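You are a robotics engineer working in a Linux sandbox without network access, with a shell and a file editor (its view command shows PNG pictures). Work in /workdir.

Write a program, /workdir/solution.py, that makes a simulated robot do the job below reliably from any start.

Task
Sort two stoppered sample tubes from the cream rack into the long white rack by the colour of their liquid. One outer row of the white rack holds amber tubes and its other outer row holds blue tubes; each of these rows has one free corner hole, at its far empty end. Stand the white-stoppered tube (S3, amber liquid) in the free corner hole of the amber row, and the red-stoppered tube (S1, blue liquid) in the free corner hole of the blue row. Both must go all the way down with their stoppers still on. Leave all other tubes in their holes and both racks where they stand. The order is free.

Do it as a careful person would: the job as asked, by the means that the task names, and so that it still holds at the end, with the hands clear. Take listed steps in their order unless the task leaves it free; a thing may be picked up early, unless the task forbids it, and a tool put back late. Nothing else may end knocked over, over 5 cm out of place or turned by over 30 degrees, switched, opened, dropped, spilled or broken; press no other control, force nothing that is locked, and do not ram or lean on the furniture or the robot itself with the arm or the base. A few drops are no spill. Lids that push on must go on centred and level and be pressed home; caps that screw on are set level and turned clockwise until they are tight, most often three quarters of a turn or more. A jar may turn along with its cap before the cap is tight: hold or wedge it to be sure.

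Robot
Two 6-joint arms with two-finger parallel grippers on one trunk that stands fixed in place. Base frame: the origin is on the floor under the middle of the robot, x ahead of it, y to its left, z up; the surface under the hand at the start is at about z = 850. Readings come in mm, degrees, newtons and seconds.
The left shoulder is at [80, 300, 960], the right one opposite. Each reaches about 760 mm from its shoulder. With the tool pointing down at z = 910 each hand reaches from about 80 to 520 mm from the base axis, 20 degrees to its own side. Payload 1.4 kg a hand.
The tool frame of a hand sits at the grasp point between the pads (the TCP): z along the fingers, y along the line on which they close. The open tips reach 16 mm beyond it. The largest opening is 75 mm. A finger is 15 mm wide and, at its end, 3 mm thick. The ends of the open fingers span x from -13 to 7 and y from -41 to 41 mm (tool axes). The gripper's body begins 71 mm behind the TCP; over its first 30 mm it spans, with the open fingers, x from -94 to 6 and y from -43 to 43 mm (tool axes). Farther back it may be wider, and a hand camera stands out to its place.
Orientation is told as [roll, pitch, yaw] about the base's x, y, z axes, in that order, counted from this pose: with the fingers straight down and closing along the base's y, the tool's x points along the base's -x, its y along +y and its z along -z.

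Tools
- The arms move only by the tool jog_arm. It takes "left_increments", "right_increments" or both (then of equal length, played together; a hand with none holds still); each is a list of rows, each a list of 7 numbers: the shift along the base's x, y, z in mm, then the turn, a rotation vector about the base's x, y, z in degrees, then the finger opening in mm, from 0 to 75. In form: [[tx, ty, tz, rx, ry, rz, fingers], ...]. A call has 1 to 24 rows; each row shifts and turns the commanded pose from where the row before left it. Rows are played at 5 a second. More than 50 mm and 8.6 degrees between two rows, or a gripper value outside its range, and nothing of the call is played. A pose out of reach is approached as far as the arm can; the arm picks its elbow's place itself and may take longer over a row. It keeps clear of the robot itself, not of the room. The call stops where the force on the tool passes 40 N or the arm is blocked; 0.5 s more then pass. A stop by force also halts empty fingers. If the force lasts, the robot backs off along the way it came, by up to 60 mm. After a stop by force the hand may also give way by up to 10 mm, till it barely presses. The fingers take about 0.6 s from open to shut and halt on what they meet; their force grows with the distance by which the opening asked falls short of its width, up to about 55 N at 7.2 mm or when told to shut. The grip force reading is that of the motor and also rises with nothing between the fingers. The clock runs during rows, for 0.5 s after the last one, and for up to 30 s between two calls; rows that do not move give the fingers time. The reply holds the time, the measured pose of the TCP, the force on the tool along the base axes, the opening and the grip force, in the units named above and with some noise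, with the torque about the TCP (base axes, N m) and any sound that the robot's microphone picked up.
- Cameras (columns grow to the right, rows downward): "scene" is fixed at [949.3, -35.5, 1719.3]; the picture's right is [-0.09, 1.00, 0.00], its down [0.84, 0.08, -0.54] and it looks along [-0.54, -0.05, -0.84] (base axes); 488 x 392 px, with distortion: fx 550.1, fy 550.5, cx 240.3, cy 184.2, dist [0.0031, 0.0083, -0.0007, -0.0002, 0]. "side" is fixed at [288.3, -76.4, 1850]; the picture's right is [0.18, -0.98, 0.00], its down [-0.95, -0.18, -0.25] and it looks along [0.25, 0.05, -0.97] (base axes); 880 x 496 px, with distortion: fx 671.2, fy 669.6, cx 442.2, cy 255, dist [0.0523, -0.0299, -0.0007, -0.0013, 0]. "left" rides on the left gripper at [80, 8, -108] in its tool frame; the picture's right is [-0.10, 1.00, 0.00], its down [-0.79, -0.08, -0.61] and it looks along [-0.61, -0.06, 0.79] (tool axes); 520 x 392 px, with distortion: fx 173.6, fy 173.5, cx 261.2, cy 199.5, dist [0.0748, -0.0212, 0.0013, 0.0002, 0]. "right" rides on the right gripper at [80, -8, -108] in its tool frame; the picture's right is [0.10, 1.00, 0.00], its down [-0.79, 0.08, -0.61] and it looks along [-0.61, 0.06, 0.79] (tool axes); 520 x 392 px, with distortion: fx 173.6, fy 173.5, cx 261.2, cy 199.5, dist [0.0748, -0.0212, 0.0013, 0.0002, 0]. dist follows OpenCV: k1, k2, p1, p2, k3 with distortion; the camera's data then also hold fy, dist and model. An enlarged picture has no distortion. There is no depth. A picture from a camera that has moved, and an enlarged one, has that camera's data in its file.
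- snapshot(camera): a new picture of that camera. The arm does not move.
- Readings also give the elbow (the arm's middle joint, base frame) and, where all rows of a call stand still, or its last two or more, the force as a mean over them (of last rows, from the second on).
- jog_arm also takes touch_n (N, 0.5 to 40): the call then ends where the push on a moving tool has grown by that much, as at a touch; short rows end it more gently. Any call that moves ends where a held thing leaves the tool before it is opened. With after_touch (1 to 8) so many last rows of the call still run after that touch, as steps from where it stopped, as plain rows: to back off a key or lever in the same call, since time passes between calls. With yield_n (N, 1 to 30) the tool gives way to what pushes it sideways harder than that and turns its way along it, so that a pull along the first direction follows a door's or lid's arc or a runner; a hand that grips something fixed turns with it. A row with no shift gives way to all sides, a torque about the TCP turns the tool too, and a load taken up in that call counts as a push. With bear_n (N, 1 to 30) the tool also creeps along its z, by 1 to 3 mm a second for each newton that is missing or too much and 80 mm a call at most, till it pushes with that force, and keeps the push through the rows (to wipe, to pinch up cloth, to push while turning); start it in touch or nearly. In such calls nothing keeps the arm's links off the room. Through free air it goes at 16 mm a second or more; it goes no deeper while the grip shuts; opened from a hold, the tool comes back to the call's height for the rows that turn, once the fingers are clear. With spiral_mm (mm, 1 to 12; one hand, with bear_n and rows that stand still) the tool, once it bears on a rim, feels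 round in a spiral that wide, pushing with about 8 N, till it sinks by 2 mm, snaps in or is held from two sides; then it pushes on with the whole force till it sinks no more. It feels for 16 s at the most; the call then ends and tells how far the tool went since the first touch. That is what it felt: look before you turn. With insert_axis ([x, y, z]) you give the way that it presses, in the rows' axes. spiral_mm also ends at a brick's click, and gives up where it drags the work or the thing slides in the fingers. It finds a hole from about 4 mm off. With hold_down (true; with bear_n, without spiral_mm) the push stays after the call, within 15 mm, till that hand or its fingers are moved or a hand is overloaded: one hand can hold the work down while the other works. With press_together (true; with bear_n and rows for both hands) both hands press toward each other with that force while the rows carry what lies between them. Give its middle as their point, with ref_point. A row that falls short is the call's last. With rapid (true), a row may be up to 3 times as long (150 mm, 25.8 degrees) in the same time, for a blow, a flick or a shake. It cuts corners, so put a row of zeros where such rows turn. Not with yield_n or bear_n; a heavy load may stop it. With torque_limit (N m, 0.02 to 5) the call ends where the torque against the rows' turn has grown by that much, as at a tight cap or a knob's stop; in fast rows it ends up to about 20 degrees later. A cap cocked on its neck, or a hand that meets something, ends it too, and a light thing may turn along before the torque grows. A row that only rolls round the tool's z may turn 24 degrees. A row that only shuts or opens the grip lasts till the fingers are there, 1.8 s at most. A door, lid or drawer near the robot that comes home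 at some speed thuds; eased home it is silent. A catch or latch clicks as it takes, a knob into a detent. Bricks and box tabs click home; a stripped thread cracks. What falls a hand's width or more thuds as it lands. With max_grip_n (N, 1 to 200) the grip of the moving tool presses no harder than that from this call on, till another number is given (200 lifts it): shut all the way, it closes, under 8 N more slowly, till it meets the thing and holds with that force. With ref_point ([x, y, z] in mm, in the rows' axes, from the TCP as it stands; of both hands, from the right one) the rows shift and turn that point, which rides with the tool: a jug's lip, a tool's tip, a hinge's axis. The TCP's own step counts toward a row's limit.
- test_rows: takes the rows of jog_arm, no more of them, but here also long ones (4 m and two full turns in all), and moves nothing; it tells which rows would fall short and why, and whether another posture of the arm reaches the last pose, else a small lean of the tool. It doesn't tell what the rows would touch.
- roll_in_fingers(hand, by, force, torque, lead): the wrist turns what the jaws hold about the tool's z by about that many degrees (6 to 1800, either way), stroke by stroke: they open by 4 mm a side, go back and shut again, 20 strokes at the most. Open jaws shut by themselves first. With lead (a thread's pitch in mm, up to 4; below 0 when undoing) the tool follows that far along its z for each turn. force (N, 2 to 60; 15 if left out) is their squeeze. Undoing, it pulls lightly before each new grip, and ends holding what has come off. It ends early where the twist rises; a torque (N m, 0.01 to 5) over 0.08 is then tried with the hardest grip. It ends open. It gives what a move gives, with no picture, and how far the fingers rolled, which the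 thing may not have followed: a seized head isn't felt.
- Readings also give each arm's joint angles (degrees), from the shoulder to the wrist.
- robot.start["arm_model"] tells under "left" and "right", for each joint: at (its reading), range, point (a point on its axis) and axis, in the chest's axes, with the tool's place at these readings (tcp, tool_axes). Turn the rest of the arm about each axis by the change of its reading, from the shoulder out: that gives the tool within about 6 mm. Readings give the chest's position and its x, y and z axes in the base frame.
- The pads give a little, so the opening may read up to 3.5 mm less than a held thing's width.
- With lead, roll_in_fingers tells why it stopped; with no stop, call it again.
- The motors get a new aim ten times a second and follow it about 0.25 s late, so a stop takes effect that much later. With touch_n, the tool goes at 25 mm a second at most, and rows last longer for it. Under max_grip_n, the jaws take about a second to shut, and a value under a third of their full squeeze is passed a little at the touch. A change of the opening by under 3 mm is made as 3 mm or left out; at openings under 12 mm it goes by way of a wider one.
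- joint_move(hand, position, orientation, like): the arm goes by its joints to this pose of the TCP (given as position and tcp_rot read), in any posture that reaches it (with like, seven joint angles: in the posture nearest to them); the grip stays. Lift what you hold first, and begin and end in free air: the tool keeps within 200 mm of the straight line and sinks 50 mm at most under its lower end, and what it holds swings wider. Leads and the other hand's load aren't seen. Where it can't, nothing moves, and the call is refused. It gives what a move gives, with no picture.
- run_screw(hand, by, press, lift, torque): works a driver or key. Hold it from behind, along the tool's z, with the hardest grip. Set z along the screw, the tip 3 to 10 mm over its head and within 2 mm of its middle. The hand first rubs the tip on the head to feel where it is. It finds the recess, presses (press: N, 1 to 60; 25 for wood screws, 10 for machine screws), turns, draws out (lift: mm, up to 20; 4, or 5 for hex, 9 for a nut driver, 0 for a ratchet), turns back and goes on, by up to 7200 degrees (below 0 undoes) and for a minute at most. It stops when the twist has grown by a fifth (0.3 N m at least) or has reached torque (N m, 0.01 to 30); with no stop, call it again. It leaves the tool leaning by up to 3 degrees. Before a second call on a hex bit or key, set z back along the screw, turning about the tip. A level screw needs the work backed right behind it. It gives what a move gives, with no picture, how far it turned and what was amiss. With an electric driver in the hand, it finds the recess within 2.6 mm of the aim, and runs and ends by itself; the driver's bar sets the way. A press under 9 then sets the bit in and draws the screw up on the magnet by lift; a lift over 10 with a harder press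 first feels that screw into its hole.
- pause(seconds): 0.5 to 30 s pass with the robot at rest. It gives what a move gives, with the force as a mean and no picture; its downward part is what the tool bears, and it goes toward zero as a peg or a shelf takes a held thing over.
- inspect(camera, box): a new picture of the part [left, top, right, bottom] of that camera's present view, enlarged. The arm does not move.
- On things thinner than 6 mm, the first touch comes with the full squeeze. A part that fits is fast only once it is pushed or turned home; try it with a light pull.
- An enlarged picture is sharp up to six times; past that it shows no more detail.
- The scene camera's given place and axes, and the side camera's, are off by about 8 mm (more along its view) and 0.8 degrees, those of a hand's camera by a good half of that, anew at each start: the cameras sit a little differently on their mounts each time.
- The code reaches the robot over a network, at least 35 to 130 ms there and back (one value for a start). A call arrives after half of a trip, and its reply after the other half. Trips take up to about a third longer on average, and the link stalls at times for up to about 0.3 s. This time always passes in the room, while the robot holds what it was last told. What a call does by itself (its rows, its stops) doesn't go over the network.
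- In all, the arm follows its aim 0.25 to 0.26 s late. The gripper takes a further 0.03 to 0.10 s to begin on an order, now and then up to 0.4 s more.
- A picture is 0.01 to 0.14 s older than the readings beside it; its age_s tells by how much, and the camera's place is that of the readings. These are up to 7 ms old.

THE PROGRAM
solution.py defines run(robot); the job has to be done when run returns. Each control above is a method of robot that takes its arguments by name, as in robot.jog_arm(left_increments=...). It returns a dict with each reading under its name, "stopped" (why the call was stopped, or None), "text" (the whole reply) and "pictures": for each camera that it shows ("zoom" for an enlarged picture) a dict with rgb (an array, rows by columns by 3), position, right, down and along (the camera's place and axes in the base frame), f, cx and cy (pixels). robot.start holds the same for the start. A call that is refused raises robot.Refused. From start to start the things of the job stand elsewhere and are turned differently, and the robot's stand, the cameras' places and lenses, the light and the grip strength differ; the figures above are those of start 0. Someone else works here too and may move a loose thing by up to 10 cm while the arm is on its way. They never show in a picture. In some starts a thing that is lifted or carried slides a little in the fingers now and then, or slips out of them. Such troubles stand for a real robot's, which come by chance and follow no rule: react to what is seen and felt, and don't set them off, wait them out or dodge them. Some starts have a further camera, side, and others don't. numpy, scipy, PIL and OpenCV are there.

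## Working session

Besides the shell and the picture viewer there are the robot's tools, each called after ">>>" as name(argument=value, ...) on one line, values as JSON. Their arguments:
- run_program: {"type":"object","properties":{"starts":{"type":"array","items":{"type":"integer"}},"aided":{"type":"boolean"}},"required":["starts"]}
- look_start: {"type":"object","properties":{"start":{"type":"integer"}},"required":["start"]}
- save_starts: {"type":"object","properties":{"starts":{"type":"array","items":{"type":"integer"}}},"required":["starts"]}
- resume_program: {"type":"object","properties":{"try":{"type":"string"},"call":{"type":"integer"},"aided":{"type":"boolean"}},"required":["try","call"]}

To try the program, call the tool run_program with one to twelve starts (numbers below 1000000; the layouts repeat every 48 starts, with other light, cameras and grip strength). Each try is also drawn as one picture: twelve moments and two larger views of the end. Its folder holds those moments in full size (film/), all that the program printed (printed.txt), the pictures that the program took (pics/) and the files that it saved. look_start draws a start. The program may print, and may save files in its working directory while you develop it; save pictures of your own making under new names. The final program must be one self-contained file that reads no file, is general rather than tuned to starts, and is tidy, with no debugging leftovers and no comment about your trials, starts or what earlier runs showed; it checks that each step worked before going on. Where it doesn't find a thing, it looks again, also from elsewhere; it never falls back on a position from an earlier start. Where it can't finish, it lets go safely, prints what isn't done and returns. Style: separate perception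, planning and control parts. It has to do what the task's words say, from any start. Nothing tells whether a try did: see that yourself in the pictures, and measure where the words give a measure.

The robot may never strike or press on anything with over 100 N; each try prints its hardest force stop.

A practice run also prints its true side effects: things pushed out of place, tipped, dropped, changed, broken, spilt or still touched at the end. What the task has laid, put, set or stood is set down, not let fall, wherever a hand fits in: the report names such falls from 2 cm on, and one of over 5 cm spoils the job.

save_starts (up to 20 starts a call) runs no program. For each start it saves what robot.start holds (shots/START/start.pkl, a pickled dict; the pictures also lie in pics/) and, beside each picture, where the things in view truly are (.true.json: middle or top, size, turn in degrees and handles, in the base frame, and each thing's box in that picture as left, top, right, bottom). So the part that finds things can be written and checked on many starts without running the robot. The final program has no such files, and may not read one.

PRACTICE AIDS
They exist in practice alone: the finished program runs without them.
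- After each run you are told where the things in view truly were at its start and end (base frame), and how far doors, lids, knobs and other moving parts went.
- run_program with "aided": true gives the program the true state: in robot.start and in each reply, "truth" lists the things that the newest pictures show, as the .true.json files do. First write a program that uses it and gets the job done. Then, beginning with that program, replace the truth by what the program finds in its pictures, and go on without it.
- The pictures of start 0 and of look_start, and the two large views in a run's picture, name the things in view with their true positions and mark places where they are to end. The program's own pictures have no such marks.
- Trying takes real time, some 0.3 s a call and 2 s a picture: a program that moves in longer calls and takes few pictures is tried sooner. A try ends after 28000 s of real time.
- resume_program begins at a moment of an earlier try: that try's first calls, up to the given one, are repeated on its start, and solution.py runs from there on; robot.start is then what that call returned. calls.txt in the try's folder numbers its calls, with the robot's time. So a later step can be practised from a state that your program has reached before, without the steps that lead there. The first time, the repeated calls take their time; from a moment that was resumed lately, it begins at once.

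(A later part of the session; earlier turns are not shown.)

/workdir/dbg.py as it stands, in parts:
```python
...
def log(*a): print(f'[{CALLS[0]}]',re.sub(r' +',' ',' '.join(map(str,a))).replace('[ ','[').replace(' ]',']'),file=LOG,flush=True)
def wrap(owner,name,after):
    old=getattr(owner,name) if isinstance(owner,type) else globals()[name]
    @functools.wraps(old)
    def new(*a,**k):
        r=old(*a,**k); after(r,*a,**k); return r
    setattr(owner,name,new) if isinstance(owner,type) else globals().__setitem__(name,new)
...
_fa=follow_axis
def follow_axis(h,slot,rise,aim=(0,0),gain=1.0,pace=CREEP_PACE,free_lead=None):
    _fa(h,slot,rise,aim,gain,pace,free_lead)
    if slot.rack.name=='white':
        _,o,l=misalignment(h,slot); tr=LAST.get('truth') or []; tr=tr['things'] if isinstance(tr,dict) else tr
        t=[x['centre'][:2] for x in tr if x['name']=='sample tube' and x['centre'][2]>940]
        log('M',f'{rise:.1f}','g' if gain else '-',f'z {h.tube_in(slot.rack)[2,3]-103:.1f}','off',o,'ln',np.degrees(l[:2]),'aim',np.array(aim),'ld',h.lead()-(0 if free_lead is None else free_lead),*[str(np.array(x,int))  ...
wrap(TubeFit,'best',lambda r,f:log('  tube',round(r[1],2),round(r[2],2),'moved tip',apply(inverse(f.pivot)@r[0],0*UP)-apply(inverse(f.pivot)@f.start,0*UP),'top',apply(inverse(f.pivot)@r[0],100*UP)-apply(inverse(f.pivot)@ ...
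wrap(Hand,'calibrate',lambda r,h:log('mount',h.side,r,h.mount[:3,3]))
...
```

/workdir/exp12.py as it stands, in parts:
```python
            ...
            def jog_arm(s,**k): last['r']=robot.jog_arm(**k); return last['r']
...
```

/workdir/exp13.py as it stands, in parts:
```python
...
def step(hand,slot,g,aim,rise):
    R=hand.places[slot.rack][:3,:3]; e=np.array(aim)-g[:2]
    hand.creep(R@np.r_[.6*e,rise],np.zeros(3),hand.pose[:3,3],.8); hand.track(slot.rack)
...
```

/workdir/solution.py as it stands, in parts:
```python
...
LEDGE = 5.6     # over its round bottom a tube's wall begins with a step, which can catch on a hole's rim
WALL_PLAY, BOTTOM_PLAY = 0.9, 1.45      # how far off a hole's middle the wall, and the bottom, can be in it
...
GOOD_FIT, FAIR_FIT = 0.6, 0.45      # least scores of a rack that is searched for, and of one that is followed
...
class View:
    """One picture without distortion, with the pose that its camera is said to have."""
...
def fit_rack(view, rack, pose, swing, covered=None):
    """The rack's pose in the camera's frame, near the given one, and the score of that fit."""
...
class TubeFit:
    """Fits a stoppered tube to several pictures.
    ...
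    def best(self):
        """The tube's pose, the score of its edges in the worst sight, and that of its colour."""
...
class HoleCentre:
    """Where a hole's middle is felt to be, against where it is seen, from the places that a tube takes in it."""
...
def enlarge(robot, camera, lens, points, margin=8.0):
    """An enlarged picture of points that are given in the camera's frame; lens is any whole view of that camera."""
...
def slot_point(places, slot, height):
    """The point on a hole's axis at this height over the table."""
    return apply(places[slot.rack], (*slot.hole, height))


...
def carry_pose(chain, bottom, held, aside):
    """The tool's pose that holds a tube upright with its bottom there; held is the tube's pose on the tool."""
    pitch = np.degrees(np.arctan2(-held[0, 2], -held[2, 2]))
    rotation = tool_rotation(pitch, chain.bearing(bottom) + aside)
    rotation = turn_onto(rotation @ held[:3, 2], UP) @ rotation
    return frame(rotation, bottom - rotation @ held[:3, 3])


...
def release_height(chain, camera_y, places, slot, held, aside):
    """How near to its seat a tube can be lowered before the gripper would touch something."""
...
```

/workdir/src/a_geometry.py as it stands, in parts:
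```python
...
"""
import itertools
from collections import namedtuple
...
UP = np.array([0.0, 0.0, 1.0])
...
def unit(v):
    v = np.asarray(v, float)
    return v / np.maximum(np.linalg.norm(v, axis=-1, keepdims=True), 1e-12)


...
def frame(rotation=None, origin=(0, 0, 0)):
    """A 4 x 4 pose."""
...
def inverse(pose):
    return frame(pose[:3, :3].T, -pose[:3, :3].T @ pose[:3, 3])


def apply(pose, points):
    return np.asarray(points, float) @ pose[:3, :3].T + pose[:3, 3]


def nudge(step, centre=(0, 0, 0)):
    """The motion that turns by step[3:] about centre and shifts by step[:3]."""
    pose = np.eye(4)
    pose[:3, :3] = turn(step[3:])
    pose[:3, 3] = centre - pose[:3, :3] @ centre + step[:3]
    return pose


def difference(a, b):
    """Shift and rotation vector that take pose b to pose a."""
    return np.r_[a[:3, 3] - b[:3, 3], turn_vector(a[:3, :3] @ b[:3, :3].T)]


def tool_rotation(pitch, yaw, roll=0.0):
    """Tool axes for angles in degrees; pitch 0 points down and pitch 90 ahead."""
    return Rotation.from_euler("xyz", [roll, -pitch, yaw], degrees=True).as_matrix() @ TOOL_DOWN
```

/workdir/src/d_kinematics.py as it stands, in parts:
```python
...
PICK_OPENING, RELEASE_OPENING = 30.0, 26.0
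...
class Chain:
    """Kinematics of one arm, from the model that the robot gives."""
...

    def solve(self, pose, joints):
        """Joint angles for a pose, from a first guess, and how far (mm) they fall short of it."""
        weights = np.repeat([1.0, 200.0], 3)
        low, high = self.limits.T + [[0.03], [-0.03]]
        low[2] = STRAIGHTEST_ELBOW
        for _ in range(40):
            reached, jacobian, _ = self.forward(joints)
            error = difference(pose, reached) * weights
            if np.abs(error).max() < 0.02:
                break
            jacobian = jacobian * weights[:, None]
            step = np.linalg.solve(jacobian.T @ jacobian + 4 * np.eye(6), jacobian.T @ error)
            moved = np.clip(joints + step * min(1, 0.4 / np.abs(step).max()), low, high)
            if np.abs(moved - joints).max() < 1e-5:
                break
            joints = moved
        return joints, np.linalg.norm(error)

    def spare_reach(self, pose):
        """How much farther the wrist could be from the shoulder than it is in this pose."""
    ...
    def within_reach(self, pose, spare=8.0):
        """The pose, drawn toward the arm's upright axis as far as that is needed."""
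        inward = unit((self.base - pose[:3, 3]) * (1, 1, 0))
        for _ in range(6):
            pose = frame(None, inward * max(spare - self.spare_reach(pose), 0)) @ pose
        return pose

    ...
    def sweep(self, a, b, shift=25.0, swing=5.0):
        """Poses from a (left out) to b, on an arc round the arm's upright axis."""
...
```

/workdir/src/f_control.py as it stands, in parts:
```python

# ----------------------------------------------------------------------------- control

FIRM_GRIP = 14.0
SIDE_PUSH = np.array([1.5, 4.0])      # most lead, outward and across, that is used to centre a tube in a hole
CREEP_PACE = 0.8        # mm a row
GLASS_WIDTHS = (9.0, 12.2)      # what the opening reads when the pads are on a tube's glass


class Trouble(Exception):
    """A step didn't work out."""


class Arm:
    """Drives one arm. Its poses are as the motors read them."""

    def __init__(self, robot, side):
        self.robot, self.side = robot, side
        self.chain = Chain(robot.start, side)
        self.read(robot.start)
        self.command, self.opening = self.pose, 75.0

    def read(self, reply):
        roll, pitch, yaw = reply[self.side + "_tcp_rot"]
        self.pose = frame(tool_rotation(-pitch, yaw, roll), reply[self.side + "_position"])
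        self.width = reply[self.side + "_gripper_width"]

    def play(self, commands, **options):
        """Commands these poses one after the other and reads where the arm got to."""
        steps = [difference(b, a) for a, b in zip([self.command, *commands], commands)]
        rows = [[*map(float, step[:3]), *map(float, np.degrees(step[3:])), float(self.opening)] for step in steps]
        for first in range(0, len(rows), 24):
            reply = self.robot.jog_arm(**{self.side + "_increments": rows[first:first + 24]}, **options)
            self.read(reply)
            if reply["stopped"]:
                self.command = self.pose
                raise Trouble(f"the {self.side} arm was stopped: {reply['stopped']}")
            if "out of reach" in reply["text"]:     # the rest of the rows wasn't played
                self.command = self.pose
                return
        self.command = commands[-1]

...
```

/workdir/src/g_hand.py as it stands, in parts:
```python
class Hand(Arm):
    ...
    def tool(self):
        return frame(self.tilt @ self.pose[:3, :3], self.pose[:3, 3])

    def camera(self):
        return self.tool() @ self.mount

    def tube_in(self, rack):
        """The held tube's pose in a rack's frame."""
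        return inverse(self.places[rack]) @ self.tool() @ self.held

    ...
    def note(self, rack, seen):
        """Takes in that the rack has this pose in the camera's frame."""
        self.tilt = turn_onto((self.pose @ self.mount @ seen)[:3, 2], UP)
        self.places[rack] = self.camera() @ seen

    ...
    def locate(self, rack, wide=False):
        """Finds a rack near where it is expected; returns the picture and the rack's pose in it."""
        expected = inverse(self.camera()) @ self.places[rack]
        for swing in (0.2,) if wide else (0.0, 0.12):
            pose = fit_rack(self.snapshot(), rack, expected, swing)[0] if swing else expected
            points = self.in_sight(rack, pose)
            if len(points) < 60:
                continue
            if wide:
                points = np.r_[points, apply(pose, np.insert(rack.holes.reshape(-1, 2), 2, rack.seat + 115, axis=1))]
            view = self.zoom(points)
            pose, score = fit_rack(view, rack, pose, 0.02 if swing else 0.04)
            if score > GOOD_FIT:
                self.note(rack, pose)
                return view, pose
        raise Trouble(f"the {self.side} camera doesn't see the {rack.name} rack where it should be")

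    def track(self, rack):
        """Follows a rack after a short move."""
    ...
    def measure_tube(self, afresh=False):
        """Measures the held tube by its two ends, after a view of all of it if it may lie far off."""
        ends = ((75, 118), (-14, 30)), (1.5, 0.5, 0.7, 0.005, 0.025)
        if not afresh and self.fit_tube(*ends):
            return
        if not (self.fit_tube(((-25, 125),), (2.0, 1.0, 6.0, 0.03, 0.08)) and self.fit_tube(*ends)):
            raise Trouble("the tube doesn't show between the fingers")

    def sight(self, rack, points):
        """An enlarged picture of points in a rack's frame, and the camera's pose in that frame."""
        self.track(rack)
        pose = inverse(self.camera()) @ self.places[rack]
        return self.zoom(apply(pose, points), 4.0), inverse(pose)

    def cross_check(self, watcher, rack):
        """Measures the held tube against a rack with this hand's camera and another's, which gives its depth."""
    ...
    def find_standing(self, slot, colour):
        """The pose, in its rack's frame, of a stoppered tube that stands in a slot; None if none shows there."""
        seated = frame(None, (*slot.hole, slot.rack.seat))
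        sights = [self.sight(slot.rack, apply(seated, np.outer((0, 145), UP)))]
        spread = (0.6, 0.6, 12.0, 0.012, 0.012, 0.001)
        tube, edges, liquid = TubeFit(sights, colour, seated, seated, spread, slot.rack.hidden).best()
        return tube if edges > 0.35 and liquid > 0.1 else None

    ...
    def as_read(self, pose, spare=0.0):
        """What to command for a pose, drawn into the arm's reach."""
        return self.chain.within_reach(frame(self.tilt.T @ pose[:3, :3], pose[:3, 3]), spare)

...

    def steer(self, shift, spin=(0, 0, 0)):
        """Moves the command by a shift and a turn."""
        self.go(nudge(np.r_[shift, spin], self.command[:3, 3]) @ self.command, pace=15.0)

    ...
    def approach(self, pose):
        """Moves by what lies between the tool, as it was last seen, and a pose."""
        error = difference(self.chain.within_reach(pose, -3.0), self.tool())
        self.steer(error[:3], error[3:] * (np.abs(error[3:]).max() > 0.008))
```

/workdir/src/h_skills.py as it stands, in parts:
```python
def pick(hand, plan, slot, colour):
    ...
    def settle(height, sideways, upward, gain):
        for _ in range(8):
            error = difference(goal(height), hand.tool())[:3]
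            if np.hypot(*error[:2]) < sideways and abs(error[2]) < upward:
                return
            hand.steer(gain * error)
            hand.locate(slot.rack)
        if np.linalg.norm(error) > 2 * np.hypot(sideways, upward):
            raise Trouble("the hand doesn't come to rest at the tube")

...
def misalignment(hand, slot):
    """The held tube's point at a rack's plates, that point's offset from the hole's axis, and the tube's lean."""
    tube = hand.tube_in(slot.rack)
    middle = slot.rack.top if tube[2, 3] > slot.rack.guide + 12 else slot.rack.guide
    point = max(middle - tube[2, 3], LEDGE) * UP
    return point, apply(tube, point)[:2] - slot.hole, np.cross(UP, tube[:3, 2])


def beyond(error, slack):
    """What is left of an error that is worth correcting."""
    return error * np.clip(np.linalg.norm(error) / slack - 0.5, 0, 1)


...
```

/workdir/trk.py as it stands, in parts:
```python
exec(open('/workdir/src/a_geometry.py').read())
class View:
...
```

```bash
cd /workdir; cp -r src src_032; python3 - <<'E'
import re
def sub(f,a,b,n=1):
    s=open(f).read(); assert s.count(a)>=1,(f,a); open(f,'w').write(s.replace(a,b) if n==0 else s.replace(a,b,n))
# kinematics: fine solve
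sub('src/d_kinematics.py','''    def solve(self, pose, joints):
        """Joint angles for a pose, from a first guess, and how far (mm) they fall short of it."""
        weights = np.repeat([1.0, 200.0], 3)
''','''    def solve(self, pose, joints, by_wrist=False):
        """Joint angles for a pose, from a first guess, and how far (mm) they fall short of it.

        By the wrist, the first joint stays as it is and the tool turns about the vertical instead.
        """
        weights = np.array([1.0, 1.0, 1.0, 200.0, 200.0, 0.0 if by_wrist else 200.0])
''')
sub('src/d_kinematics.py','''            jacobian = jacobian * weights[:, None]
''','''            jacobian = jacobian * weights[:, None]
            jacobian[:, 0] *= not by_wrist
''')
open('src/f_control.py','w').write('''

# ----------------------------------------------------------------------------- control

FIRM_GRIP, LIGHT_GRIP = 14.0, 3.0       # N; a light grip lets a tube pivot before it can drag a rack
CREEP_PACE = 0.8        # mm a row
GLASS_WIDTHS = (9.0, 12.2)      # what the opening reads when the pads are on a tube's glass
JOINT_PLAY = np.radians([0.18, 0.74, 0.1, 0.18, 0.23, 0.23])    # how far friction lets each joint trail its aim


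class Trouble(Exception):
    """A step didn't work out."""


class Arm:
    """Drives one arm. Its poses are as the motors read them."""

    def __init__(self, robot, side):
        self.robot, self.side = robot, side
        self.chain = Chain(robot.start, side)
        self.read(robot.start)
        self.slack = np.zeros(6)    # how far each joint's aim lies ahead of it
        self.opening = 75.0

    def read(self, reply):
        roll, pitch, yaw = reply[self.side + "_tcp_rot"]
        self.pose = frame(tool_rotation(-pitch, yaw, roll), reply[self.side + "_position"])
        self.joints = np.radians(reply[self.side + "_joint angles"])[self.chain.used]
        self.width = reply[self.side + "_gripper_width"]

    @property
    def command(self):
        return self.chain.pose(self.joints + self.slack)

    def play(self, commands, **options):
        """Commands these poses one after the other and reads where the arm got to."""
        steps = [difference(b, a) for a, b in zip([self.command, *commands], commands)]
        rows = [[*map(float, step[:3]), *map(float, np.degrees(step[3:])), float(self.opening)] for step in steps]
        for first in range(0, len(rows), 24):
            reply = self.robot.jog_arm(**{self.side + "_increments": rows[first:first + 24]}, **options)
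            self.read(reply)
            if reply["stopped"]:
                self.slack = np.zeros(6)
                raise Trouble(f"the {self.side} arm was stopped: {reply['stopped']}")
            if "out of reach" in reply["text"]:     # the rest of the rows wasn't played
                return

    def go(self, *poses, pace=25.0):
        """Commands a path through these poses, in rows of at most pace mm."""
        path = [step for a, b in zip([self.command, *poses], poses) for step in self.chain.sweep(a, b, pace)]
        aim, slack = self.joints + self.slack, self.slack
        for pose in path:
            last, aim = aim, self.chain.solve(pose, aim)[0]
            slack = np.clip(slack + aim - last, -JOINT_PLAY, JOINT_PLAY)
        self.play(path)
        self.slack = slack

    def ease(self, shift, spin=(0, 0, 0), about=None, pace=CREEP_PACE, by_wrist=False):
        """Shifts the tool and turns it about a point, taking up each joint's play before that joint is to move."""
        start = self.chain.pose(self.joints)
        centre = start[:3, 3] + (0 if about is None else about - self.pose[:3, 3])
        count = int(np.ceil(max(np.linalg.norm(shift), 150 * np.linalg.norm(spin), 1.0) / pace))
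        path = [self.joints]
        for t in np.arange(1, count + 1) / count:
            pose = self.chain.within_reach(nudge(np.r_[shift, spin] * t, centre) @ start, -2.0)
            path.append(self.chain.solve(pose, path[-1], by_wrist)[0])
        leads = JOINT_PLAY * np.clip(np.diff(path, axis=0) * count / np.radians(0.05), -1, 1)
        aims = [self.joints + (self.slack + leads[0]) / 2, self.joints + leads[0], *(path[1:] + leads)]
        self.play([self.chain.pose(aim) for aim in aims], yield_n=30)
        trail = aims[-1] - self.joints
        self.slack = (trail + np.clip(trail, -JOINT_PLAY, JOINT_PLAY)) / 2

    def rise(self, height):
        """Lifts the hand straight up, and slowly, since a soft arm dips as it starts on a quick move."""
        self.ease(height * UP, pace=2.5)

    def set_opening(self, opening):
        self.opening = opening
        self.play([self.command] * 2)

    def grip(self, force):
        rows = 3 if self.opening == 0 else 9
        self.opening = 0.0
        self.play([self.command] * rows, max_grip_n=force)

    def holding(self):
        return self.opening == 0 and self.width > GLASS_WIDTHS[0]
''')
f='src/g_hand.py'; s=open(f).read()
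i=s.index('    def steer(self'); s=s[:i]+'''    def approach(self, pose, gain=1.0, pace=8.0):
        """Moves by what lies between the tool, as it was last seen, and a pose."""
        error = gain * difference(pose, self.tool())
        self.ease(error[:3], error[3:] * (np.abs(error[3:]).max() > 0.008), pace=pace)
'''
open(f,'w').write(s)
sub(f,'''            pose, score = fit_rack(view, rack, pose, 0.02 if swing else 0.04)
            if score > GOOD_FIT:
                self.note(rack, pose)
                return view, pose
        raise Trouble(f"the {self.side} camera doesn't see the {rack.name} rack where it should be")
''','''            for search in (0.03, 0.08):
                fits.append((*fit_rack(view, rack, pose, search), view))
                if fits[-1][1] > GOOD_FIT:
                    break
            if fits[-1][1] > GOOD_FIT:
                break
        pose, score, view = max(fits, key=lambda fit: fit[1], default=(None, 0, None))
        if score < FAIR_FIT:
            raise Trouble(f"the {self.side} camera doesn't see the {rack.name} rack where it should be")
        self.note(rack, pose)
        return view, pose
''')
sub(f,'''        expected = inverse(self.camera()) @ self.places[rack]
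        for swing in''','''        expected, fits = inverse(self.camera()) @ self.places[rack], []
        for swing in''')
sub(f,'''        self.track(rack)
        pose = inverse(self.camera()) @ self.places[rack]
''','''        pose = inverse(self.camera()) @ self.places[rack]
''')
sub(f,'''        tube, edges, liquid = TubeFit(sights, colour, seated, seated, spread, slot.rack.hidden).best()
        return tube if edges > 0.35 and liquid > 0.1 else None''','''        tube, edges, _ = TubeFit(sights, colour, seated, seated, spread, slot.rack.hidden).best()
        return tube if edges > 0.35 else None''')
f='src/h_skills.py'
sub(f,'hand.steer(gain * error)','hand.ease(gain * error, pace=4.0)')
s=open(f).read(); i=s.index('def follow_axis'); s=s[:i]+'''def follow_axis(hand, slot, rise, aim=(0, 0), gain=1.0, pace=CREEP_PACE, watcher=None):
    """One slow step of the held tube along a hole's axis, which also takes out a part of its misalignment."""
    point, offset, lean = misalignment(hand, slot)
    to_base = hand.places[slot.rack][:3, :3]
    shift = to_base @ np.r_[0.7 * gain * beyond(aim - offset, 0.4), rise]
    spin = -0.5 * gain * to_base @ beyond(lean, 0.005)
    hand.ease(shift, spin, apply(hand.tool() @ hand.held, point), pace, by_wrist=np.linalg.norm(offset) < 4)
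    if not hand.holding():
        raise Trouble("the tube has left the fingers")
    hand.track(slot.rack)
    if watcher:
        hand.cross_check(watcher, slot.rack)


def draw_out(hand, slot, step, pace):
    """Eases the held tube up along a hole's axis till it is clear of the hole."""
    for _ in range(30):
        if hand.tube_in(slot.rack)[2, 3] > slot.rack.top + 4:
            return
        follow_axis(hand, slot, step, pace=pace)
    raise Trouble("the tube doesn't come out of its hole")


def align(hand, plan, slot):
    """Brings the held tube upright over a hole, by way of a pose from which the camera sees more of the rack."""
    def goal(height):
        return carry_pose(hand.chain, slot_point(hand.places, slot, slot.rack.top + height), hand.held, plan.place_turn)

    high = goal(62)
    back = unit(high[:3, 2] * (-1, -1, 0))
    hand.go(hand.as_read(nudge(np.r_[55 * back, np.radians(12) * np.cross(back, UP)], high[:3, 3]) @ high, 8.0))
    hand.locate(slot.rack)
    for height in (50, 36):
        hand.approach(goal(height))
        with contextlib.suppress(Trouble):      # from up here the rack may lie under the camera's view
            hand.locate(slot.rack)
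    hand.approach(goal(24))
    hand.locate(slot.rack)


def hover(hand, watcher, slot):
    """Eases the held tube down to a hole's mouth."""
    watcher.track(slot.rack)
    hand.cross_check(watcher, slot.rack)
    for _ in range(16):
        gap = hand.tube_in(slot.rack)[2, 3] - slot.rack.top
        off = np.linalg.norm(misalignment(hand, slot)[1])
        if gap < 3.5 and off < 1.5:
            return
        rise = -0.3 * (gap - 6) if gap < 10 and off > 1.5 else -min(0.4 * gap + 0.5, 6)
        follow_axis(hand, slot, rise, watcher=watcher)
    raise Trouble("the tube doesn't come to rest over its hole")


def lower(hand, watcher, plan, slot):
    """Eases the held tube down a hole as far as the hand fits; False if it sticks on the way."""
    rack, centre = slot.rack, HoleCentre()
    lag = waited = catches = 0      # how far the command has gone on without the tube; steps spent on centring it
    for _ in range(70):
        height, offset = hand.tube_in(rack)[2, 3], misalignment(hand, slot)[1]
        end = rack.seat + release_height(hand.chain, hand.camera_y, hand.places, slot, hand.held, plan.place_turn)
        if height < end + 2.0:
            return True
        gap = min((gap for gap in height + LEDGE - np.array([rack.top, rack.guide]) if gap > -1.5), default=np.inf)
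        if lag > (3.5 if gap < 1.5 else 9):
            if gap > 1.5 or catches == 6:
                break
            centre.note(offset, WALL_PLAY, BOTTOM_PLAY)
            rise, waited, catches = 3.0, 0, catches + 1
        elif gap < 4 and lag < 1.5 and waited < 4 and np.linalg.norm(centre.aim() - offset) > 0.55:
            rise, waited = 0.0, waited + 1
        else:
            rise, waited = -min(np.clip(gap / 2.2, 2.2, 6), 0.6 * (height - end) + 0.8), waited * (gap < 4)
        follow_axis(hand, slot, rise, centre.aim(), gain=float(lag < 1.5), watcher=watcher)
        lag = 0 if height - hand.tube_in(rack)[2, 3] > 0.8 or rise > 0 else lag - rise
    return False


def place(hand, watcher, plan, slot):
    """Stands the held tube in a slot and backs away."""
    hand.measure_tube(afresh=True)
    align(hand, plan, slot)
    for _ in range(3):
        hover(hand, watcher, slot)
        hand.grip(LIGHT_GRIP)
        if lower(hand, watcher, plan, slot):
            break
        draw_out(hand, slot, 6.0, CREEP_PACE)
        hand.grip(FIRM_GRIP)
        follow_axis(hand, slot, 12.0, pace=3.0)
    else:
        raise Trouble("the tube sticks in its hole")
    hand.set_opening(RELEASE_OPENING)
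    hand.colour = hand.held = None
    hand.rise(45.0)
'''
open(f,'w').write(s)
sub('src/a_geometry.py','import itertools','import contextlib\nimport itertools')
# dbg
s=open('dbg.py').read()
i=s.index('def follow_axis'); j=s.index("wrap(TubeFit,'best'")
s=s[:i]+'''SCENE=True
def follow_axis(h,slot,rise,aim=(0,0),gain=1.0,pace=CREEP_PACE,watcher=None):
    p0=h.pose[2,3]; _fa(h,slot,rise,aim,gain,pace,watcher)
    _,o,l=misalignment(h,slot); T=h.tube_in(slot.rack)
    log('M' if slot.rack.name=='white' else 'C',f'{rise:.1f}','g' if gain else '-',f'dz {h.pose[2,3]-p0:.1f} z {T[2,3]-slot.rack.top:.1f}','off',o,'g',apply(T,72*UP)[:2]-slot.hole,'aim',np.array(aim),'in',inverse(h.held)[:3,3],f'sp {h.chain.spare_reach(h.pose):.0f}',LAST.get('tf'))
    if SCENE and watcher:
        if 'scene' not in LAST: LAST['scene']=View(h.robot.start['pictures']['scene'])
        v=LAST['scene']; P=apply(inverse(v.pose)@watcher.places[slot.rack],[(*slot.hole,z) for z in (40,220)])
        enlarge(h.robot,'scene',v,P,10); DATA.append((CALLS[0],h.colour,slot.hole,T,watcher.places[slot.rack])); pickle.dump(DATA,open('scene.pkl','wb'))
wrap(TubeFit,'best',lambda r,f:LAST.update(tf=round(float(r[1]),2)))
'''+s[j:]
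open('dbg.py','w').write(s)
E
cat > m.sh <<'E'
#!/bin/bash
for r in "$@"; do echo == $r; grep -E "\] M |SLOW|TROUB|<< hover|<< lower|Error|standing|TEXT" runs/$r/log.txt | sed -e 's/\] M /] /' -e 's/\. / /g' -e 's/\.\]/]/g' -e 's/-0 /0 /g' -e 's/-0\]/0]/g' -e 's/ aim \[0 0\]//' -e 's/^\[\([0-9]*\)\]/\1/' | cut -c1-120; done
E
./mk.sh dbg.py; grep -n "steer\|\.lead()\|outward_axes\|\.creep" solution.py
```

```text
944:    """An arm that steers by its camera.
```

>>> run_program(starts=[8,1,9,3])

```text
start 8: the program ran to its end; ended at 408 s after 462 calls; force stops 0; side effects: spilled 38 ml or g; sample is still touched; something was spilt; picture: runs/037_start8/film.png
truly, at the start (base frame, mm): sample tube middle [437.0, 156.0, 905.0], turned -90.0 degrees; white rack back row hole 15 top [647.0, -204.0, 887.0], turned -90.0 degrees; sample tube middle [437.0, 208.0, 905.0], turned -90.0 degrees; white rack front row hole 1 top [581.0, 8.0, 887.0], turned -90.0 degrees; tube stopper middle [437.0, 208.0, 957.0], turned -90.0 degrees; glass test tube middle [462.0, 181.0, 905.0], turned -90.0 degrees; tube stopper middle [437.0, 156.0, 957.0], turned -90.0 degrees; cream tube rack middle [450.0, 142.0, 881.0], turned -90.0 degrees; glass test tube middle [462.0, 130.0, 905.0], turned -90.0 degrees; glass test tube middle [583.0, -204.0, 937.0], turned -90.0 degrees; glass test tube middle [583.0, -189.0, 937.0], turned -90.0 degrees; blank tube middle [437.0, 78.0, 905.0], turned -90.0 degrees; glass test tube middle [583.0, -174.0, 937.0], turned -90.0 degrees; glass test tube middle [583.0, -159.0, 937.0], turned -90.0 degrees; glass test tube middle [582.0, -143.0, 937.0], turned -90.0 degrees; glass test tube middle [582.0, -128.0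, 937.0], turned -90.0 degrees
truly, at the end (base frame, mm): sample tube middle [645.0, -203.0, 1034.0], turned -132.0 degrees; white rack back row hole 15 top [646.0, -204.0, 887.0], turned -90.0 degrees; sample tube middle [580.0, 8.0, 937.0], turned -88.0 degrees; white rack front row hole 1 top [581.0, 9.0, 887.0], turned -90.0 degrees; tube stopper middle [644.0, -203.0, 1085.0], turned -132.0 degrees; glass test tube middle [579.0, -195.0, 941.0], turned -53.0 degrees; glass test tube middle [582.0, -205.0, 937.0], turned -58.0 degrees; glass test tube middle [581.0, -177.0, 937.0], turned -90.0 degrees; glass test tube middle [581.0, -160.0, 937.0], turned -90.0 degrees; glass test tube middle [581.0, -143.0, 938.0], turned -107.0 degrees; glass test tube middle [580.0, -130.0, 938.0], turned -72.0 degrees; glass test tube middle [581.0, -113.0, 937.0], turned -109.0 degrees; glass test tube middle [646.0, -98.0, 937.0], turned -90.0 degrees; glass test tube middle [646.0, -81.0, 937.0], turned -73.0 degrees; glass test tube middle [646.0, -64.0, 937.0], turned -90.0 degrees; white test tube rack middle [613.0, -89.0, 908.0], turned -90.0 degrees
truly, parts that move: vortex mixer speed dial turns from 0 (shut) to 140 (open) degrees: 0 at the start, 0 to 0 on the way, 0 at the end; vortex mixer mode dial turns from 0 (shut) to 100 (open) degrees: 50 at the start, 50 to 50 on the way, 50 at the end; controller power switch turns from -9 (shut) to 9 (open) degrees: -9 at the start, -9 to -9 on the way, -9 at the end; vortex mixer cup slides from 0 (shut) to 3 (open) mm: -0 at the start, -0 to -0 on the way, -0 at the end; controller test button slides from 0 (shut) to 2 (open) mm: -0 at the start, -0 to -0 on the way, -0 at the end
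the two cameras don't agree on the tube
the two cameras don't agree on the tube
the two cameras don't agree on the tube
    if len(BAD)>1: raise SystemError('blow-up?')
                   ^^^^^^^^^^^^^^^^^^^^^^^^^^^^^
SystemError: blow-up?

start 1: the program ran to its end; ended at 385 s after 416 calls; force stops 0; side effects: sample is still touched; picture: runs/037_start1/film.png
truly, at the start (base frame, mm): sample tube middle [559.0, 204.0, 905.0], turned -90.0 degrees; white rack back row hole 15 top [769.0, -156.0, 887.0], turned -90.0 degrees; sample tube middle [559.0, 256.0, 905.0], turned -90.0 degrees; white rack front row hole 1 top [703.0, 56.0, 887.0], turned -90.0 degrees; tube stopper middle [559.0, 256.0, 957.0], turned -90.0 degrees; glass test tube middle [584.0, 229.0, 905.0], turned -90.0 degrees; tube stopper middle [559.0, 204.0, 957.0], turned -90.0 degrees; cream tube rack middle [572.0, 190.0, 881.0], turned -90.0 degrees; glass test tube middle [584.0, 178.0, 905.0], turned -90.0 degrees; blank tube middle [559.0, 126.0, 905.0], turned -90.0 degrees; glass test tube middle [705.0, -156.0, 937.0], turned -90.0 degrees; glass test tube middle [705.0, -141.0, 937.0], turned -90.0 degrees; vortex mixer speed dial middle [578.0, 598.0, 883.0], turned to 0.0 degrees (shut 0.0, open 140.0); glass test tube middle [705.0, -126.0, 937.0], turned -90.0 degrees; glass test tube middle [705.0, -111.0, 937.0], turned -90.0 degrees; glass test tube middle [704.0, -95.0, 937.0], turned -90.0 degrees
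truly, at the end (base frame, mm): sample tube middle [558.0, 202.0, 905.0], turned -89.0 degrees; white rack back row hole 15 top [769.0, -156.0, 887.0], turned -90.0 degrees; sample tube middle [391.0, 580.0, 1097.0], turned -41.0 degrees; white rack front row hole 1 top [703.0, 56.0, 887.0], turned -90.0 degrees; tube stopper middle [392.0, 584.0, 1149.0], turned -41.0 degrees; vortex mixer speed dial middle [578.0, 598.0, 883.0], turned to 0.0 degrees (shut 0.0, open 140.0); vortex mixer mode dial middle [578.0, 653.0, 883.0], turned to 50.0 degrees (shut 0.0, open 100.0); controller power switch middle [637.0, -594.0, 913.0], turned to -9.0 degrees (shut -9.0, open 9.0); vortex mixer cup middle [677.0, 625.0, 951.0], slid to -0.0 (shut 0.0, open 3.0); glass test tube middle [705.0, -156.0, 937.0], turned -90.0 degrees; glass test tube middle [705.0, -141.0, 937.0], turned -90.0 degrees; vortex mixer middle [665.0, 625.0, 893.0], turned -90.0 degrees; colorimeter filter dial middle [614.0, 784.0, 921.0], turned to 0.0 degrees (shut 0.0, open 110.0); glass test tube middle [705.0, -126.0, 937.0], turned -90.0 degrees; controller test button middle [635.0, -659.0, 909.0], slid to -0.0 (shut 0.0, open 2.0); glass test tube middle [705.0, -111.0, 937.0], turned -90.0 degrees
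truly, parts that move: vortex mixer speed dial turns from 0 (shut) to 140 (open) degrees: 0 at the start, 0 to 0 on the way, 0 at the end; vortex mixer mode dial turns from 0 (shut) to 100 (open) degrees: 50 at the start, 50 to 50 on the way, 50 at the end; vortex mixer cup slides from 0 (shut) to 3 (open) mm: -0 at the start, -0 to -0 on the way, -0 at the end; controller power switch turns from -9 (shut) to 9 (open) degrees: -9 at the start, -9 to -9 on the way, -9 at the end; colorimeter filter dial turns from 0 (shut) to 110 (open) degrees: 0 at the start, 0 to 0 on the way, 0 at the end; controller test button slides from 0 (shut) to 2 (open) mm: -0 at the start, -0 to -0 on the way, -0 at the end
the two cameras don't agree on the tube
the two cameras don't agree on the tube
the two cameras don't agree on the tube
the two cameras don't agree on the tube
the two cameras don't agree on the tube
S1 (blue, red stopper) is NOT in its hole
S3 (amber, white stopper) is NOT in its hole

start 9: the program ran to its end; ended at 380 s after 405 calls; force stops 0; side effects: sample is still touched; picture: runs/037_start9/film.png
truly, at the start (base frame, mm): sample tube middle [383.0, 154.0, 905.0], turned -90.0 degrees; white rack back row hole 15 top [592.0, -206.0, 887.0], turned -90.0 degrees; sample tube middle [383.0, 206.0, 905.0], turned -90.0 degrees; white rack front row hole 1 top [526.0, 6.0, 887.0], turned -90.0 degrees; tube stopper middle [383.0, 206.0, 957.0], turned -90.0 degrees; glass test tube middle [408.0, 179.0, 905.0], turned -90.0 degrees; cream tube rack middle [396.0, 140.0, 881.0], turned -90.0 degrees; tube stopper middle [383.0, 154.0, 957.0], turned -90.0 degrees; glass test tube middle [528.0, -206.0, 937.0], turned -90.0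 degrees; glass test tube middle [408.0, 128.0, 905.0], turned -90.0 degrees; glass test tube middle [528.0, -191.0, 937.0], turned -90.0 degrees; glass test tube middle [528.0, -176.0, 937.0], turned -90.0 degrees; glass test tube middle [528.0, -161.0, 937.0], turned -90.0 degrees; glass test tube middle [527.0, -145.0, 937.0], turned -90.0 degrees; glass test tube middle [527.0, -130.0, 937.0], turned -90.0 degrees; blank tube middle [383.0, 76.0, 905.0], turned -90.0 degrees
truly, at the end (base frame, mm): sample tube middle [382.0, 154.0, 905.0], turned -89.0 degrees; white rack back row hole 15 top [592.0, -206.0, 887.0], turned -90.0 degrees; sample tube middle [392.0, 573.0, 1083.0], turned -33.0 degrees; white rack front row hole 1 top [526.0, 6.0, 887.0], turned -90.0 degrees; tube stopper middle [396.0, 578.0, 1134.0], turned -33.0 degrees; glass test tube middle [528.0, -206.0, 937.0], turned -90.0 degrees; glass test tube middle [528.0, -191.0, 937.0], turned -90.0 degrees; glass test tube middle [528.0, -176.0, 937.0], turned -90.0 degrees; glass test tube middle [527.0, -161.0, 937.0], turned -90.0 degrees; vortex mixer speed dial middle [578.0, 548.0, 883.0], turned to 0.0 degrees (shut 0.0, open 140.0); glass test tube middle [527.0, -145.0, 937.0], turned -90.0 degrees; vortex mixer mode dial middle [578.0, 603.0, 883.0], turned to 50.0 degrees (shut 0.0, open 100.0); glass test tube middle [527.0, -130.0, 937.0], turned -90.0 degrees; glass test tube middle [527.0, -115.0, 937.0], turned -90.0 degrees; glass test tube middle [592.0, -99.0, 937.0], turned -90.0 degrees; vortex mixer middle [665.0, 575.0, 893.0], turned -90.0 degrees
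truly, parts that move: vortex mixer speed dial turns from 0 (shut) to 140 (open) degrees: 0 at the start, 0 to 0 on the way, 0 at the end; vortex mixer mode dial turns from 0 (shut) to 100 (open) degrees: 50 at the start, 50 to 50 on the way, 50 at the end; vortex mixer cup slides from 0 (shut) to 3 (open) mm: -0 at the start, -0 to -0 on the way, -0 at the end; colorimeter filter dial turns from 0 (shut) to 110 (open) degrees: 0 at the start, 0 to 0 on the way, 0 at the end
the two cameras don't agree on the tube
the two cameras don't agree on the tube
the two cameras don't agree on the tube
the two cameras don't agree on the tube
the tube doesn't show between the fingers
S1 (blue, red stopper) is NOT in its hole
S3 (amber, white stopper) is NOT in its hole

start 3: the program ran to its end; ended at 387 s after 420 calls; force stops 0; side effects: sample is still touched; picture: runs/037_start3/film.png
truly, at the start (base frame, mm): sample tube middle [533.0, 204.0, 905.0], turned -90.0 degrees; white rack back row hole 15 top [743.0, -156.0, 887.0], turned -90.0 degrees; sample tube middle [533.0, 256.0, 905.0], turned -90.0 degrees; white rack front row hole 1 top [677.0, 56.0, 887.0], turned -90.0 degrees; tube stopper middle [533.0, 256.0, 957.0], turned -90.0 degrees; glass test tube middle [558.0, 229.0, 905.0], turned -90.0 degrees; tube stopper middle [533.0, 204.0, 957.0], turned -90.0 degrees; cream tube rack middle [546.0, 190.0, 881.0], turned -90.0 degrees; glass test tube middle [558.0, 178.0, 905.0], turned -90.0 degrees; blank tube middle [533.0, 126.0, 905.0], turned -90.0 degrees; glass test tube middle [679.0, -156.0, 937.0], turned -90.0 degrees; glass test tube middle [679.0, -141.0, 937.0], turned -90.0 degrees; glass test tube middle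 [679.0, -126.0, 937.0], turned -90.0 degrees; glass test tube middle [679.0, -111.0, 937.0], turned -90.0 degrees; vortex mixer speed dial middle [578.0, 598.0, 883.0], turned to 0.0 degrees (shut 0.0, open 140.0); glass test tube middle [678.0, -95.0, 937.0], turned -90.0 degrees
truly, at the end (base frame, mm): sample tube middle [530.0, 205.0, 905.0], turned -89.0 degrees; white rack back row hole 15 top [743.0, -156.0, 887.0], turned -90.0 degrees; sample tube middle [402.0, 576.0, 1086.0], turned -33.0 degrees; white rack front row hole 1 top [677.0, 56.0, 887.0], turned -90.0 degrees; tube stopper middle [396.0, 577.0, 1138.0], turned -33.0 degrees; vortex mixer speed dial middle [578.0, 598.0, 883.0], turned to 0.0 degrees (shut 0.0, open 140.0); vortex mixer mode dial middle [578.0, 653.0, 883.0], turned to 50.0 degrees (shut 0.0, open 100.0); glass test tube middle [679.0, -156.0, 937.0], turned -90.0 degrees; controller power switch middle [637.0, -594.0, 913.0], turned to -9.0 degrees (shut -9.0, open 9.0); vortex mixer cup middle [677.0, 625.0, 951.0], slid to -0.0 (shut 0.0, open 3.0); glass test tube middle [679.0, -141.0, 937.0], turned -90.0 degrees; glass test tube middle [679.0, -126.0, 937.0], turned -90.0 degrees; glass test tube middle [679.0, -111.0, 937.0], turned -90.0 degrees; vortex mixer middle [665.0, 625.0, 893.0], turned -90.0 degrees; colorimeter filter dial middle [614.0, 784.0, 921.0], turned to 0.0 degrees (shut 0.0, open 110.0); glass test tube middle [678.0, -95.0, 937.0], turned -90.0 degrees
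truly, parts that move: vortex mixer speed dial turns from 0 (shut) to 140 (open) degrees: 0 at the start, 0 to 0 on the way, 0 at the end; vortex mixer mode dial turns from 0 (shut) to 100 (open) degrees: 50 at the start, 50 to 50 on the way, 50 at the end; vortex mixer cup slides from 0 (shut) to 3 (open) mm: -0 at the start, -0 to -0 on the way, -0 at the end; controller power switch turns from -9 (shut) to 9 (open) degrees: -9 at the start, -9 to -9 on the way, -9 at the end; colorimeter power switch turns from -9 (shut) to 9 (open) degrees: -9 at the start, -9 to -9 on the way, -9 at the end; colorimeter filter dial turns from 0 (shut) to 110 (open) degrees: 0 at the start, 0 to 0 on the way, 0 at the end
the two cameras don't agree on the tube
the two cameras don't agree on the tube
the two cameras don't agree on the tube
the two cameras don't agree on the tube
the two cameras don't agree on the tube
S1 (blue, red stopper) is NOT in its hole
S3 (amber, white stopper) is NOT in its hole
```

```bash
cd /workdir; ./m.sh 037_start9 | head -48;  ./m.sh 037_start1 | head -26
```

```text
== 037_start9
75 -6.0 g dz -5.8 z 16.2 off [-1.4 -1.9] g [-1 -1.5] in [-10 2.9 84.3] sp 118 0.67
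80 -6.0 g dz -9.8 z 6.9 off [-0.3 -1.4] g [0.1 -1.2] in [-10.2 2.9 84.3] sp 122 0.67
85 -3.3 g dz -3.3 z 3.3 off [0.5 -0.6] g [0.4 -0.6] in [-10.4 3.3 84.2] sp 126 0.6
86 << hover None
91 -4.0 g dz -6.0 z -2.0 off [0.2 -0.1] g [0.2 0] in [-10.6 3.3 84] sp 129 0.53
96 -2.2 g dz -3.0 z -5.1 off [0.5 -0.3] g [0.6 -0.4] in [-10.7 3.4 83.9] sp 130 0.52
101 0.0 g dz 1.0 z -4.4 off [1 -0.6] g [0.9 -0.6] in [-11 3.4 83.8] sp 130 0.46
106 0.0 g dz -0.2 z -4.5 off [1.1 -0.6] g [1.1 -0.4] in [-11.1 3.4 83.8] sp 131 0.46
111 0.0 g dz 0.1 z -4.4 off [1 -0.6] g [1.1 -0.4] in [-11.2 3.4 83.7] sp 131 0.42
116 0.0 g dz 0.0 z -4.5 off [1 -0.7] g [1.2 -0.4] in [-11.1 3.3 83.8] sp 131 0.41
121 -2.2 g dz -3.1 z -7.8 off [-0.6 0] g [-0.4 0.3] in [-11.3 3.3 83.7] sp 134 0.45
126 -6.0 g dz -5.7 z -12.4 off [-0.6 -0.1] g [-0.9 0.4] in [-11.6 3.4 83.7] sp 138 0.37
131 TROUBLE the two cameras don't agree on the tube None
163 -6.0 g dz -8.9 z 15.4 off [0.2 -0.6] g [0.1 -0.5] in [-9.8 2.8 84.3] sp 119 0.66
168 -6.0 g dz -8.7 z 6.5 off [0.6 -0.5] g [0.5 -0.5] in [-10 2.9 84.4] sp 123 0.67
173 -3.1 g dz -1.5 z 4.5 off [1 -0.7] g [0.5 -0.6] in [-10.1 3 84.4] sp 125 0.65
178 -2.3 g dz -3.5 z 1.8 off [1.9 0.4] g [1 0.1] in [-10.3 3.4 84] sp 127 0.64
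183 1.3 g dz -0.5 z 0.5 off [0.5 0.4] g [0.3 0.3] in [-10.3 3.1 84.2] sp 127 0.61
184 << hover None
189 -2.9 g dz -3.4 z -1.5 off [0.8 0.1] g [0.7 0] in [-10.4 2.9 83.8] sp 129 0.64
194 -2.2 g dz -3.0 z -4.5 off [-0.1 0] g [-0.1 -0.1] in [-10.6 3 84] sp 130 0.65
199 -2.2 g dz -4.3 z -8.8 off [-0.2 -0.2] g [-0.2 -0.3] in [-10.8 3.2 84] sp 132 0.65
204 -6.0 g dz -7.5 z -16.2 off [0.3 -0.5] g [0.2 -0.5] in [-10.6 3.2 84.1] sp 136 0.6
209 -6.0 g dz -7.6 z -23.2 off [0.6 -0.5] g [0.5 -0.7] in [-11.2 3.5 83.7] sp 139 0.49
214 -6.0 g dz -7.4 z -30.9 off [0.2 -0.4] g [0.7 -0.7] in [-10.9 3.3 83.9] sp 142 0.45
219 -3.9 g dz -4.8 z -36.1 off [0.4 -0.5] g [0.7 -0.8] in [-10.9 3.3 83.9] sp 144 0.47
224 0.0 g dz -1.4 z -37.9 off [0.3 0.1] g [0.3 -0.4] in [-10.9 3.7 83.9] sp 145 0.46
229 -2.2 g dz -3.3 z -40.5 off [-0.5 -0.1] g [-0.1 -0.2] in [-11 3.3 83.9] sp 147 0.36
234 -2.2 g dz -2.6 z -44.1 off [0.4 0.1] g [1.2 0.2] in [-10 3.3 84.3] sp 148 0.43
239 TROUBLE the two cameras don't agree on the tube None
272 -6.0 g dz -7.5 z 15.3 off [-0.2 0.4] g [-0.3 0.2] in [-10.1 2.9 84.2] sp 119 0.62
277 -6.0 g dz -7.4 z 7.8 off [-0.8 -0.4] g [-0.7 -0.7] in [-10.1 2.9 84.3] sp 122 0.68
282 -3.6 g dz -5.7 z 2.2 off [-0.7 -0.7] g [-0.5 -0.8] in [-10.3 3 84.4] sp 124 0.69
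283 << hover None
288 -3.5 g dz -5.1 z -3.1 off [-0.6 -0.8] g [-0.2 -0.9] in [-10.3 3.1 84.3] sp 127 0.65
293 0.0 g dz -0.1 z -3.5 off [0.5 -0.3] g [0.7 -0.6] in [-10.7 3.3 83.9] sp 128 0.54
298 0.0 g dz -0.9 z -4.6 off [0.3 0.2] g [0.5 -0.2] in [-11 3.4 83.9] sp 128 0.51
303 -2.2 g dz -3.9 z -7.8 off [0.1 -0.2] g [0.2 -0.2] in [-10.8 3.4 83.9] sp 131 0.52
308 -6.0 g dz -6.2 z -13.4 off [0.4 -0.8] g [0.5 -0.6] in [-11.2 3.4 83.8] sp 134 0.38
313 -6.0 g dz -7.1 z -20.5 off [0 -0.2] g [0.3 0.1] in [-11.5 3.4 83.8] sp 139 0.37
318 TROUBLE the two cameras don't agree on the tube None
350 -6.0 g dz -7.8 z 14.2 off [0.7 -0.3] g [1 -0.5] in [-9.9 2.8 84.5] sp 117 0.64
355 -6.0 g dz -5.8 z 7.8 off [-0.1 -0.2] g [0.2 -0.4] in [-10.1 2.8 84.9] sp 121 0.67
360 -3.6 g dz -8.7 z -0.5 off [0.1 -0.4] g [0.6 -0.6] in [-10.4 2.7 85.3] sp 124 0.61
361 << hover None
366 -2.2 g dz -1.6 z -3.7 off [0.4 -0.6] g [0.7 -0.6] in [-10.3 2.4 86.6] sp 126 0.67
371 0.0 g dz 0.0 z -4.6 off [0.7 -0.4] g [0.3 -1] in [-10 2.4 88.3] sp 126 0.63
== 037_start1
77 -6.0 g dz -5.8 z 18.2 off [1.3 -0.8] g [1.4 -0.7] in [-10.6 0.7 84.6] sp 22 0.61
82 -6.0 g dz -5.3 z 12.9 off [1.2 -0.8] g [1.1 -0.4] in [-10.5 0.7 84.7] sp 25 0.63
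87 -5.7 g dz -5.1 z 8.0 off [1.8 -0.8] g [1.1 -0.6] in [-10.6 0.9 84.7] sp 28 0.56
92 -0.6 g dz -1.3 z 6.6 off [1.1 -0.4] g [0.4 -0.2] in [-10.7 0.9 84.8] sp 29 0.59
97 -3.1 g dz -4.5 z 2.9 off [1.4 -0.3] g [0.5 -0.2] in [-10.7 1 84.8] sp 30 0.55
98 << hover None
103 -3.8 g dz -2.5 z 0.3 off [0.9 0.9] g [0.2 0.8] in [-10.7 1 84.8] sp 31 0.59
108 -2.7 g dz -2.6 z -2.5 off [0.7 -0.9] g [0 -0.8] in [-10.9 1.1 84.8] sp 32 0.52
113 0.0 g dz -2.4 z -5.3 off [-0.2 0.3] g [-0.8 0.3] in [-10.6 1.1 85.1] sp 32 0.56
118 -2.2 g dz -0.6 z -5.6 off [-0.1 0.8] g [-0.5 0.8] in [-10.7 1.1 85] sp 32 0.61
123 -2.2 - dz -0.2 z -6.4 off [0.2 0.7] g [-0.7 0.7] in [-10.5 1.1 85.2] sp 32 0.55
128 3.0 - dz -0.2 z -5.0 off [0.3 0.6] g [0.1 0.7] aim [0 -0.2] in [-11.6 1.1 84.4] sp 32 0.58
133 0.0 g dz 2.8 z -3.2 off [0.4 -0.3] g [0.1 -0.2] aim [0 -0.2] in [-11.4 1.1 84.4] sp 31 0.48
138 -2.2 g dz -0.4 z -3.4 off [0.6 -0.3] g [0.3 -0.1] aim [0 -0.2] in [-11.6 1.1 84.3] sp 31 0.46
143 -2.2 - dz -1.9 z -5.2 off [0.3 -0.1] g [0.1 -0.1] aim [0 -0.2] in [-11.6 1.1 84.4] sp 32 0.41
148 -2.2 g dz -2.0 z -7.3 off [0.4 0] g [0.2 0] aim [0 -0.2] in [-11.8 1.2 84.3] sp 33 0.45
153 -6.0 g dz -4.4 z -11.5 off [0.8 -0.2] g [0.5 0] aim [0 -0.2] in [-11.8 1.2 84.3] sp 35 0.42
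158 -6.0 g dz -5.0 z -16.4 off [0.7 -0.4] g [0.3 -0.3] aim [0 -0.2] in [-12 1.2 84.3] sp 37 0.37
163 -6.0 g dz -3.6 z -19.2 off [0.8 -0.4] g [0.4 -0.2] aim [0 -0.2] in [-12.2 1.2 84.2] sp 39 0.43
168 -6.0 g dz -6.8 z -26.0 off [-0.1 -0.6] g [-0.2 -0.4] aim [0 -0.2] in [-12.2 1.2 84.2] sp 41 0.37
173 TROUBLE the two cameras don't agree on the tube None
205 -6.0 g dz -0.1 z 29.9 off [-1.7 1.1] g [-1.3 1.5] in [-10.7 0.8 84.8] sp 14 0.64
210 -6.0 g dz -4.4 z 25.5 off [-1.3 0.4] g [-1.3 0.9] in [-10.9 0.8 84.7] sp 17 0.62
215 -6.0 g dz -10.7 z 15.5 off [0.2 -0.4] g [0.3 0] in [-11 0.8 84.7] sp 21 0.57
220 -6.0 g dz -1.0 z 13.3 off [0.4 -0.3] g [-0.3 0.2] in [-10.7 0.9 84.9] sp 23 0.63
```

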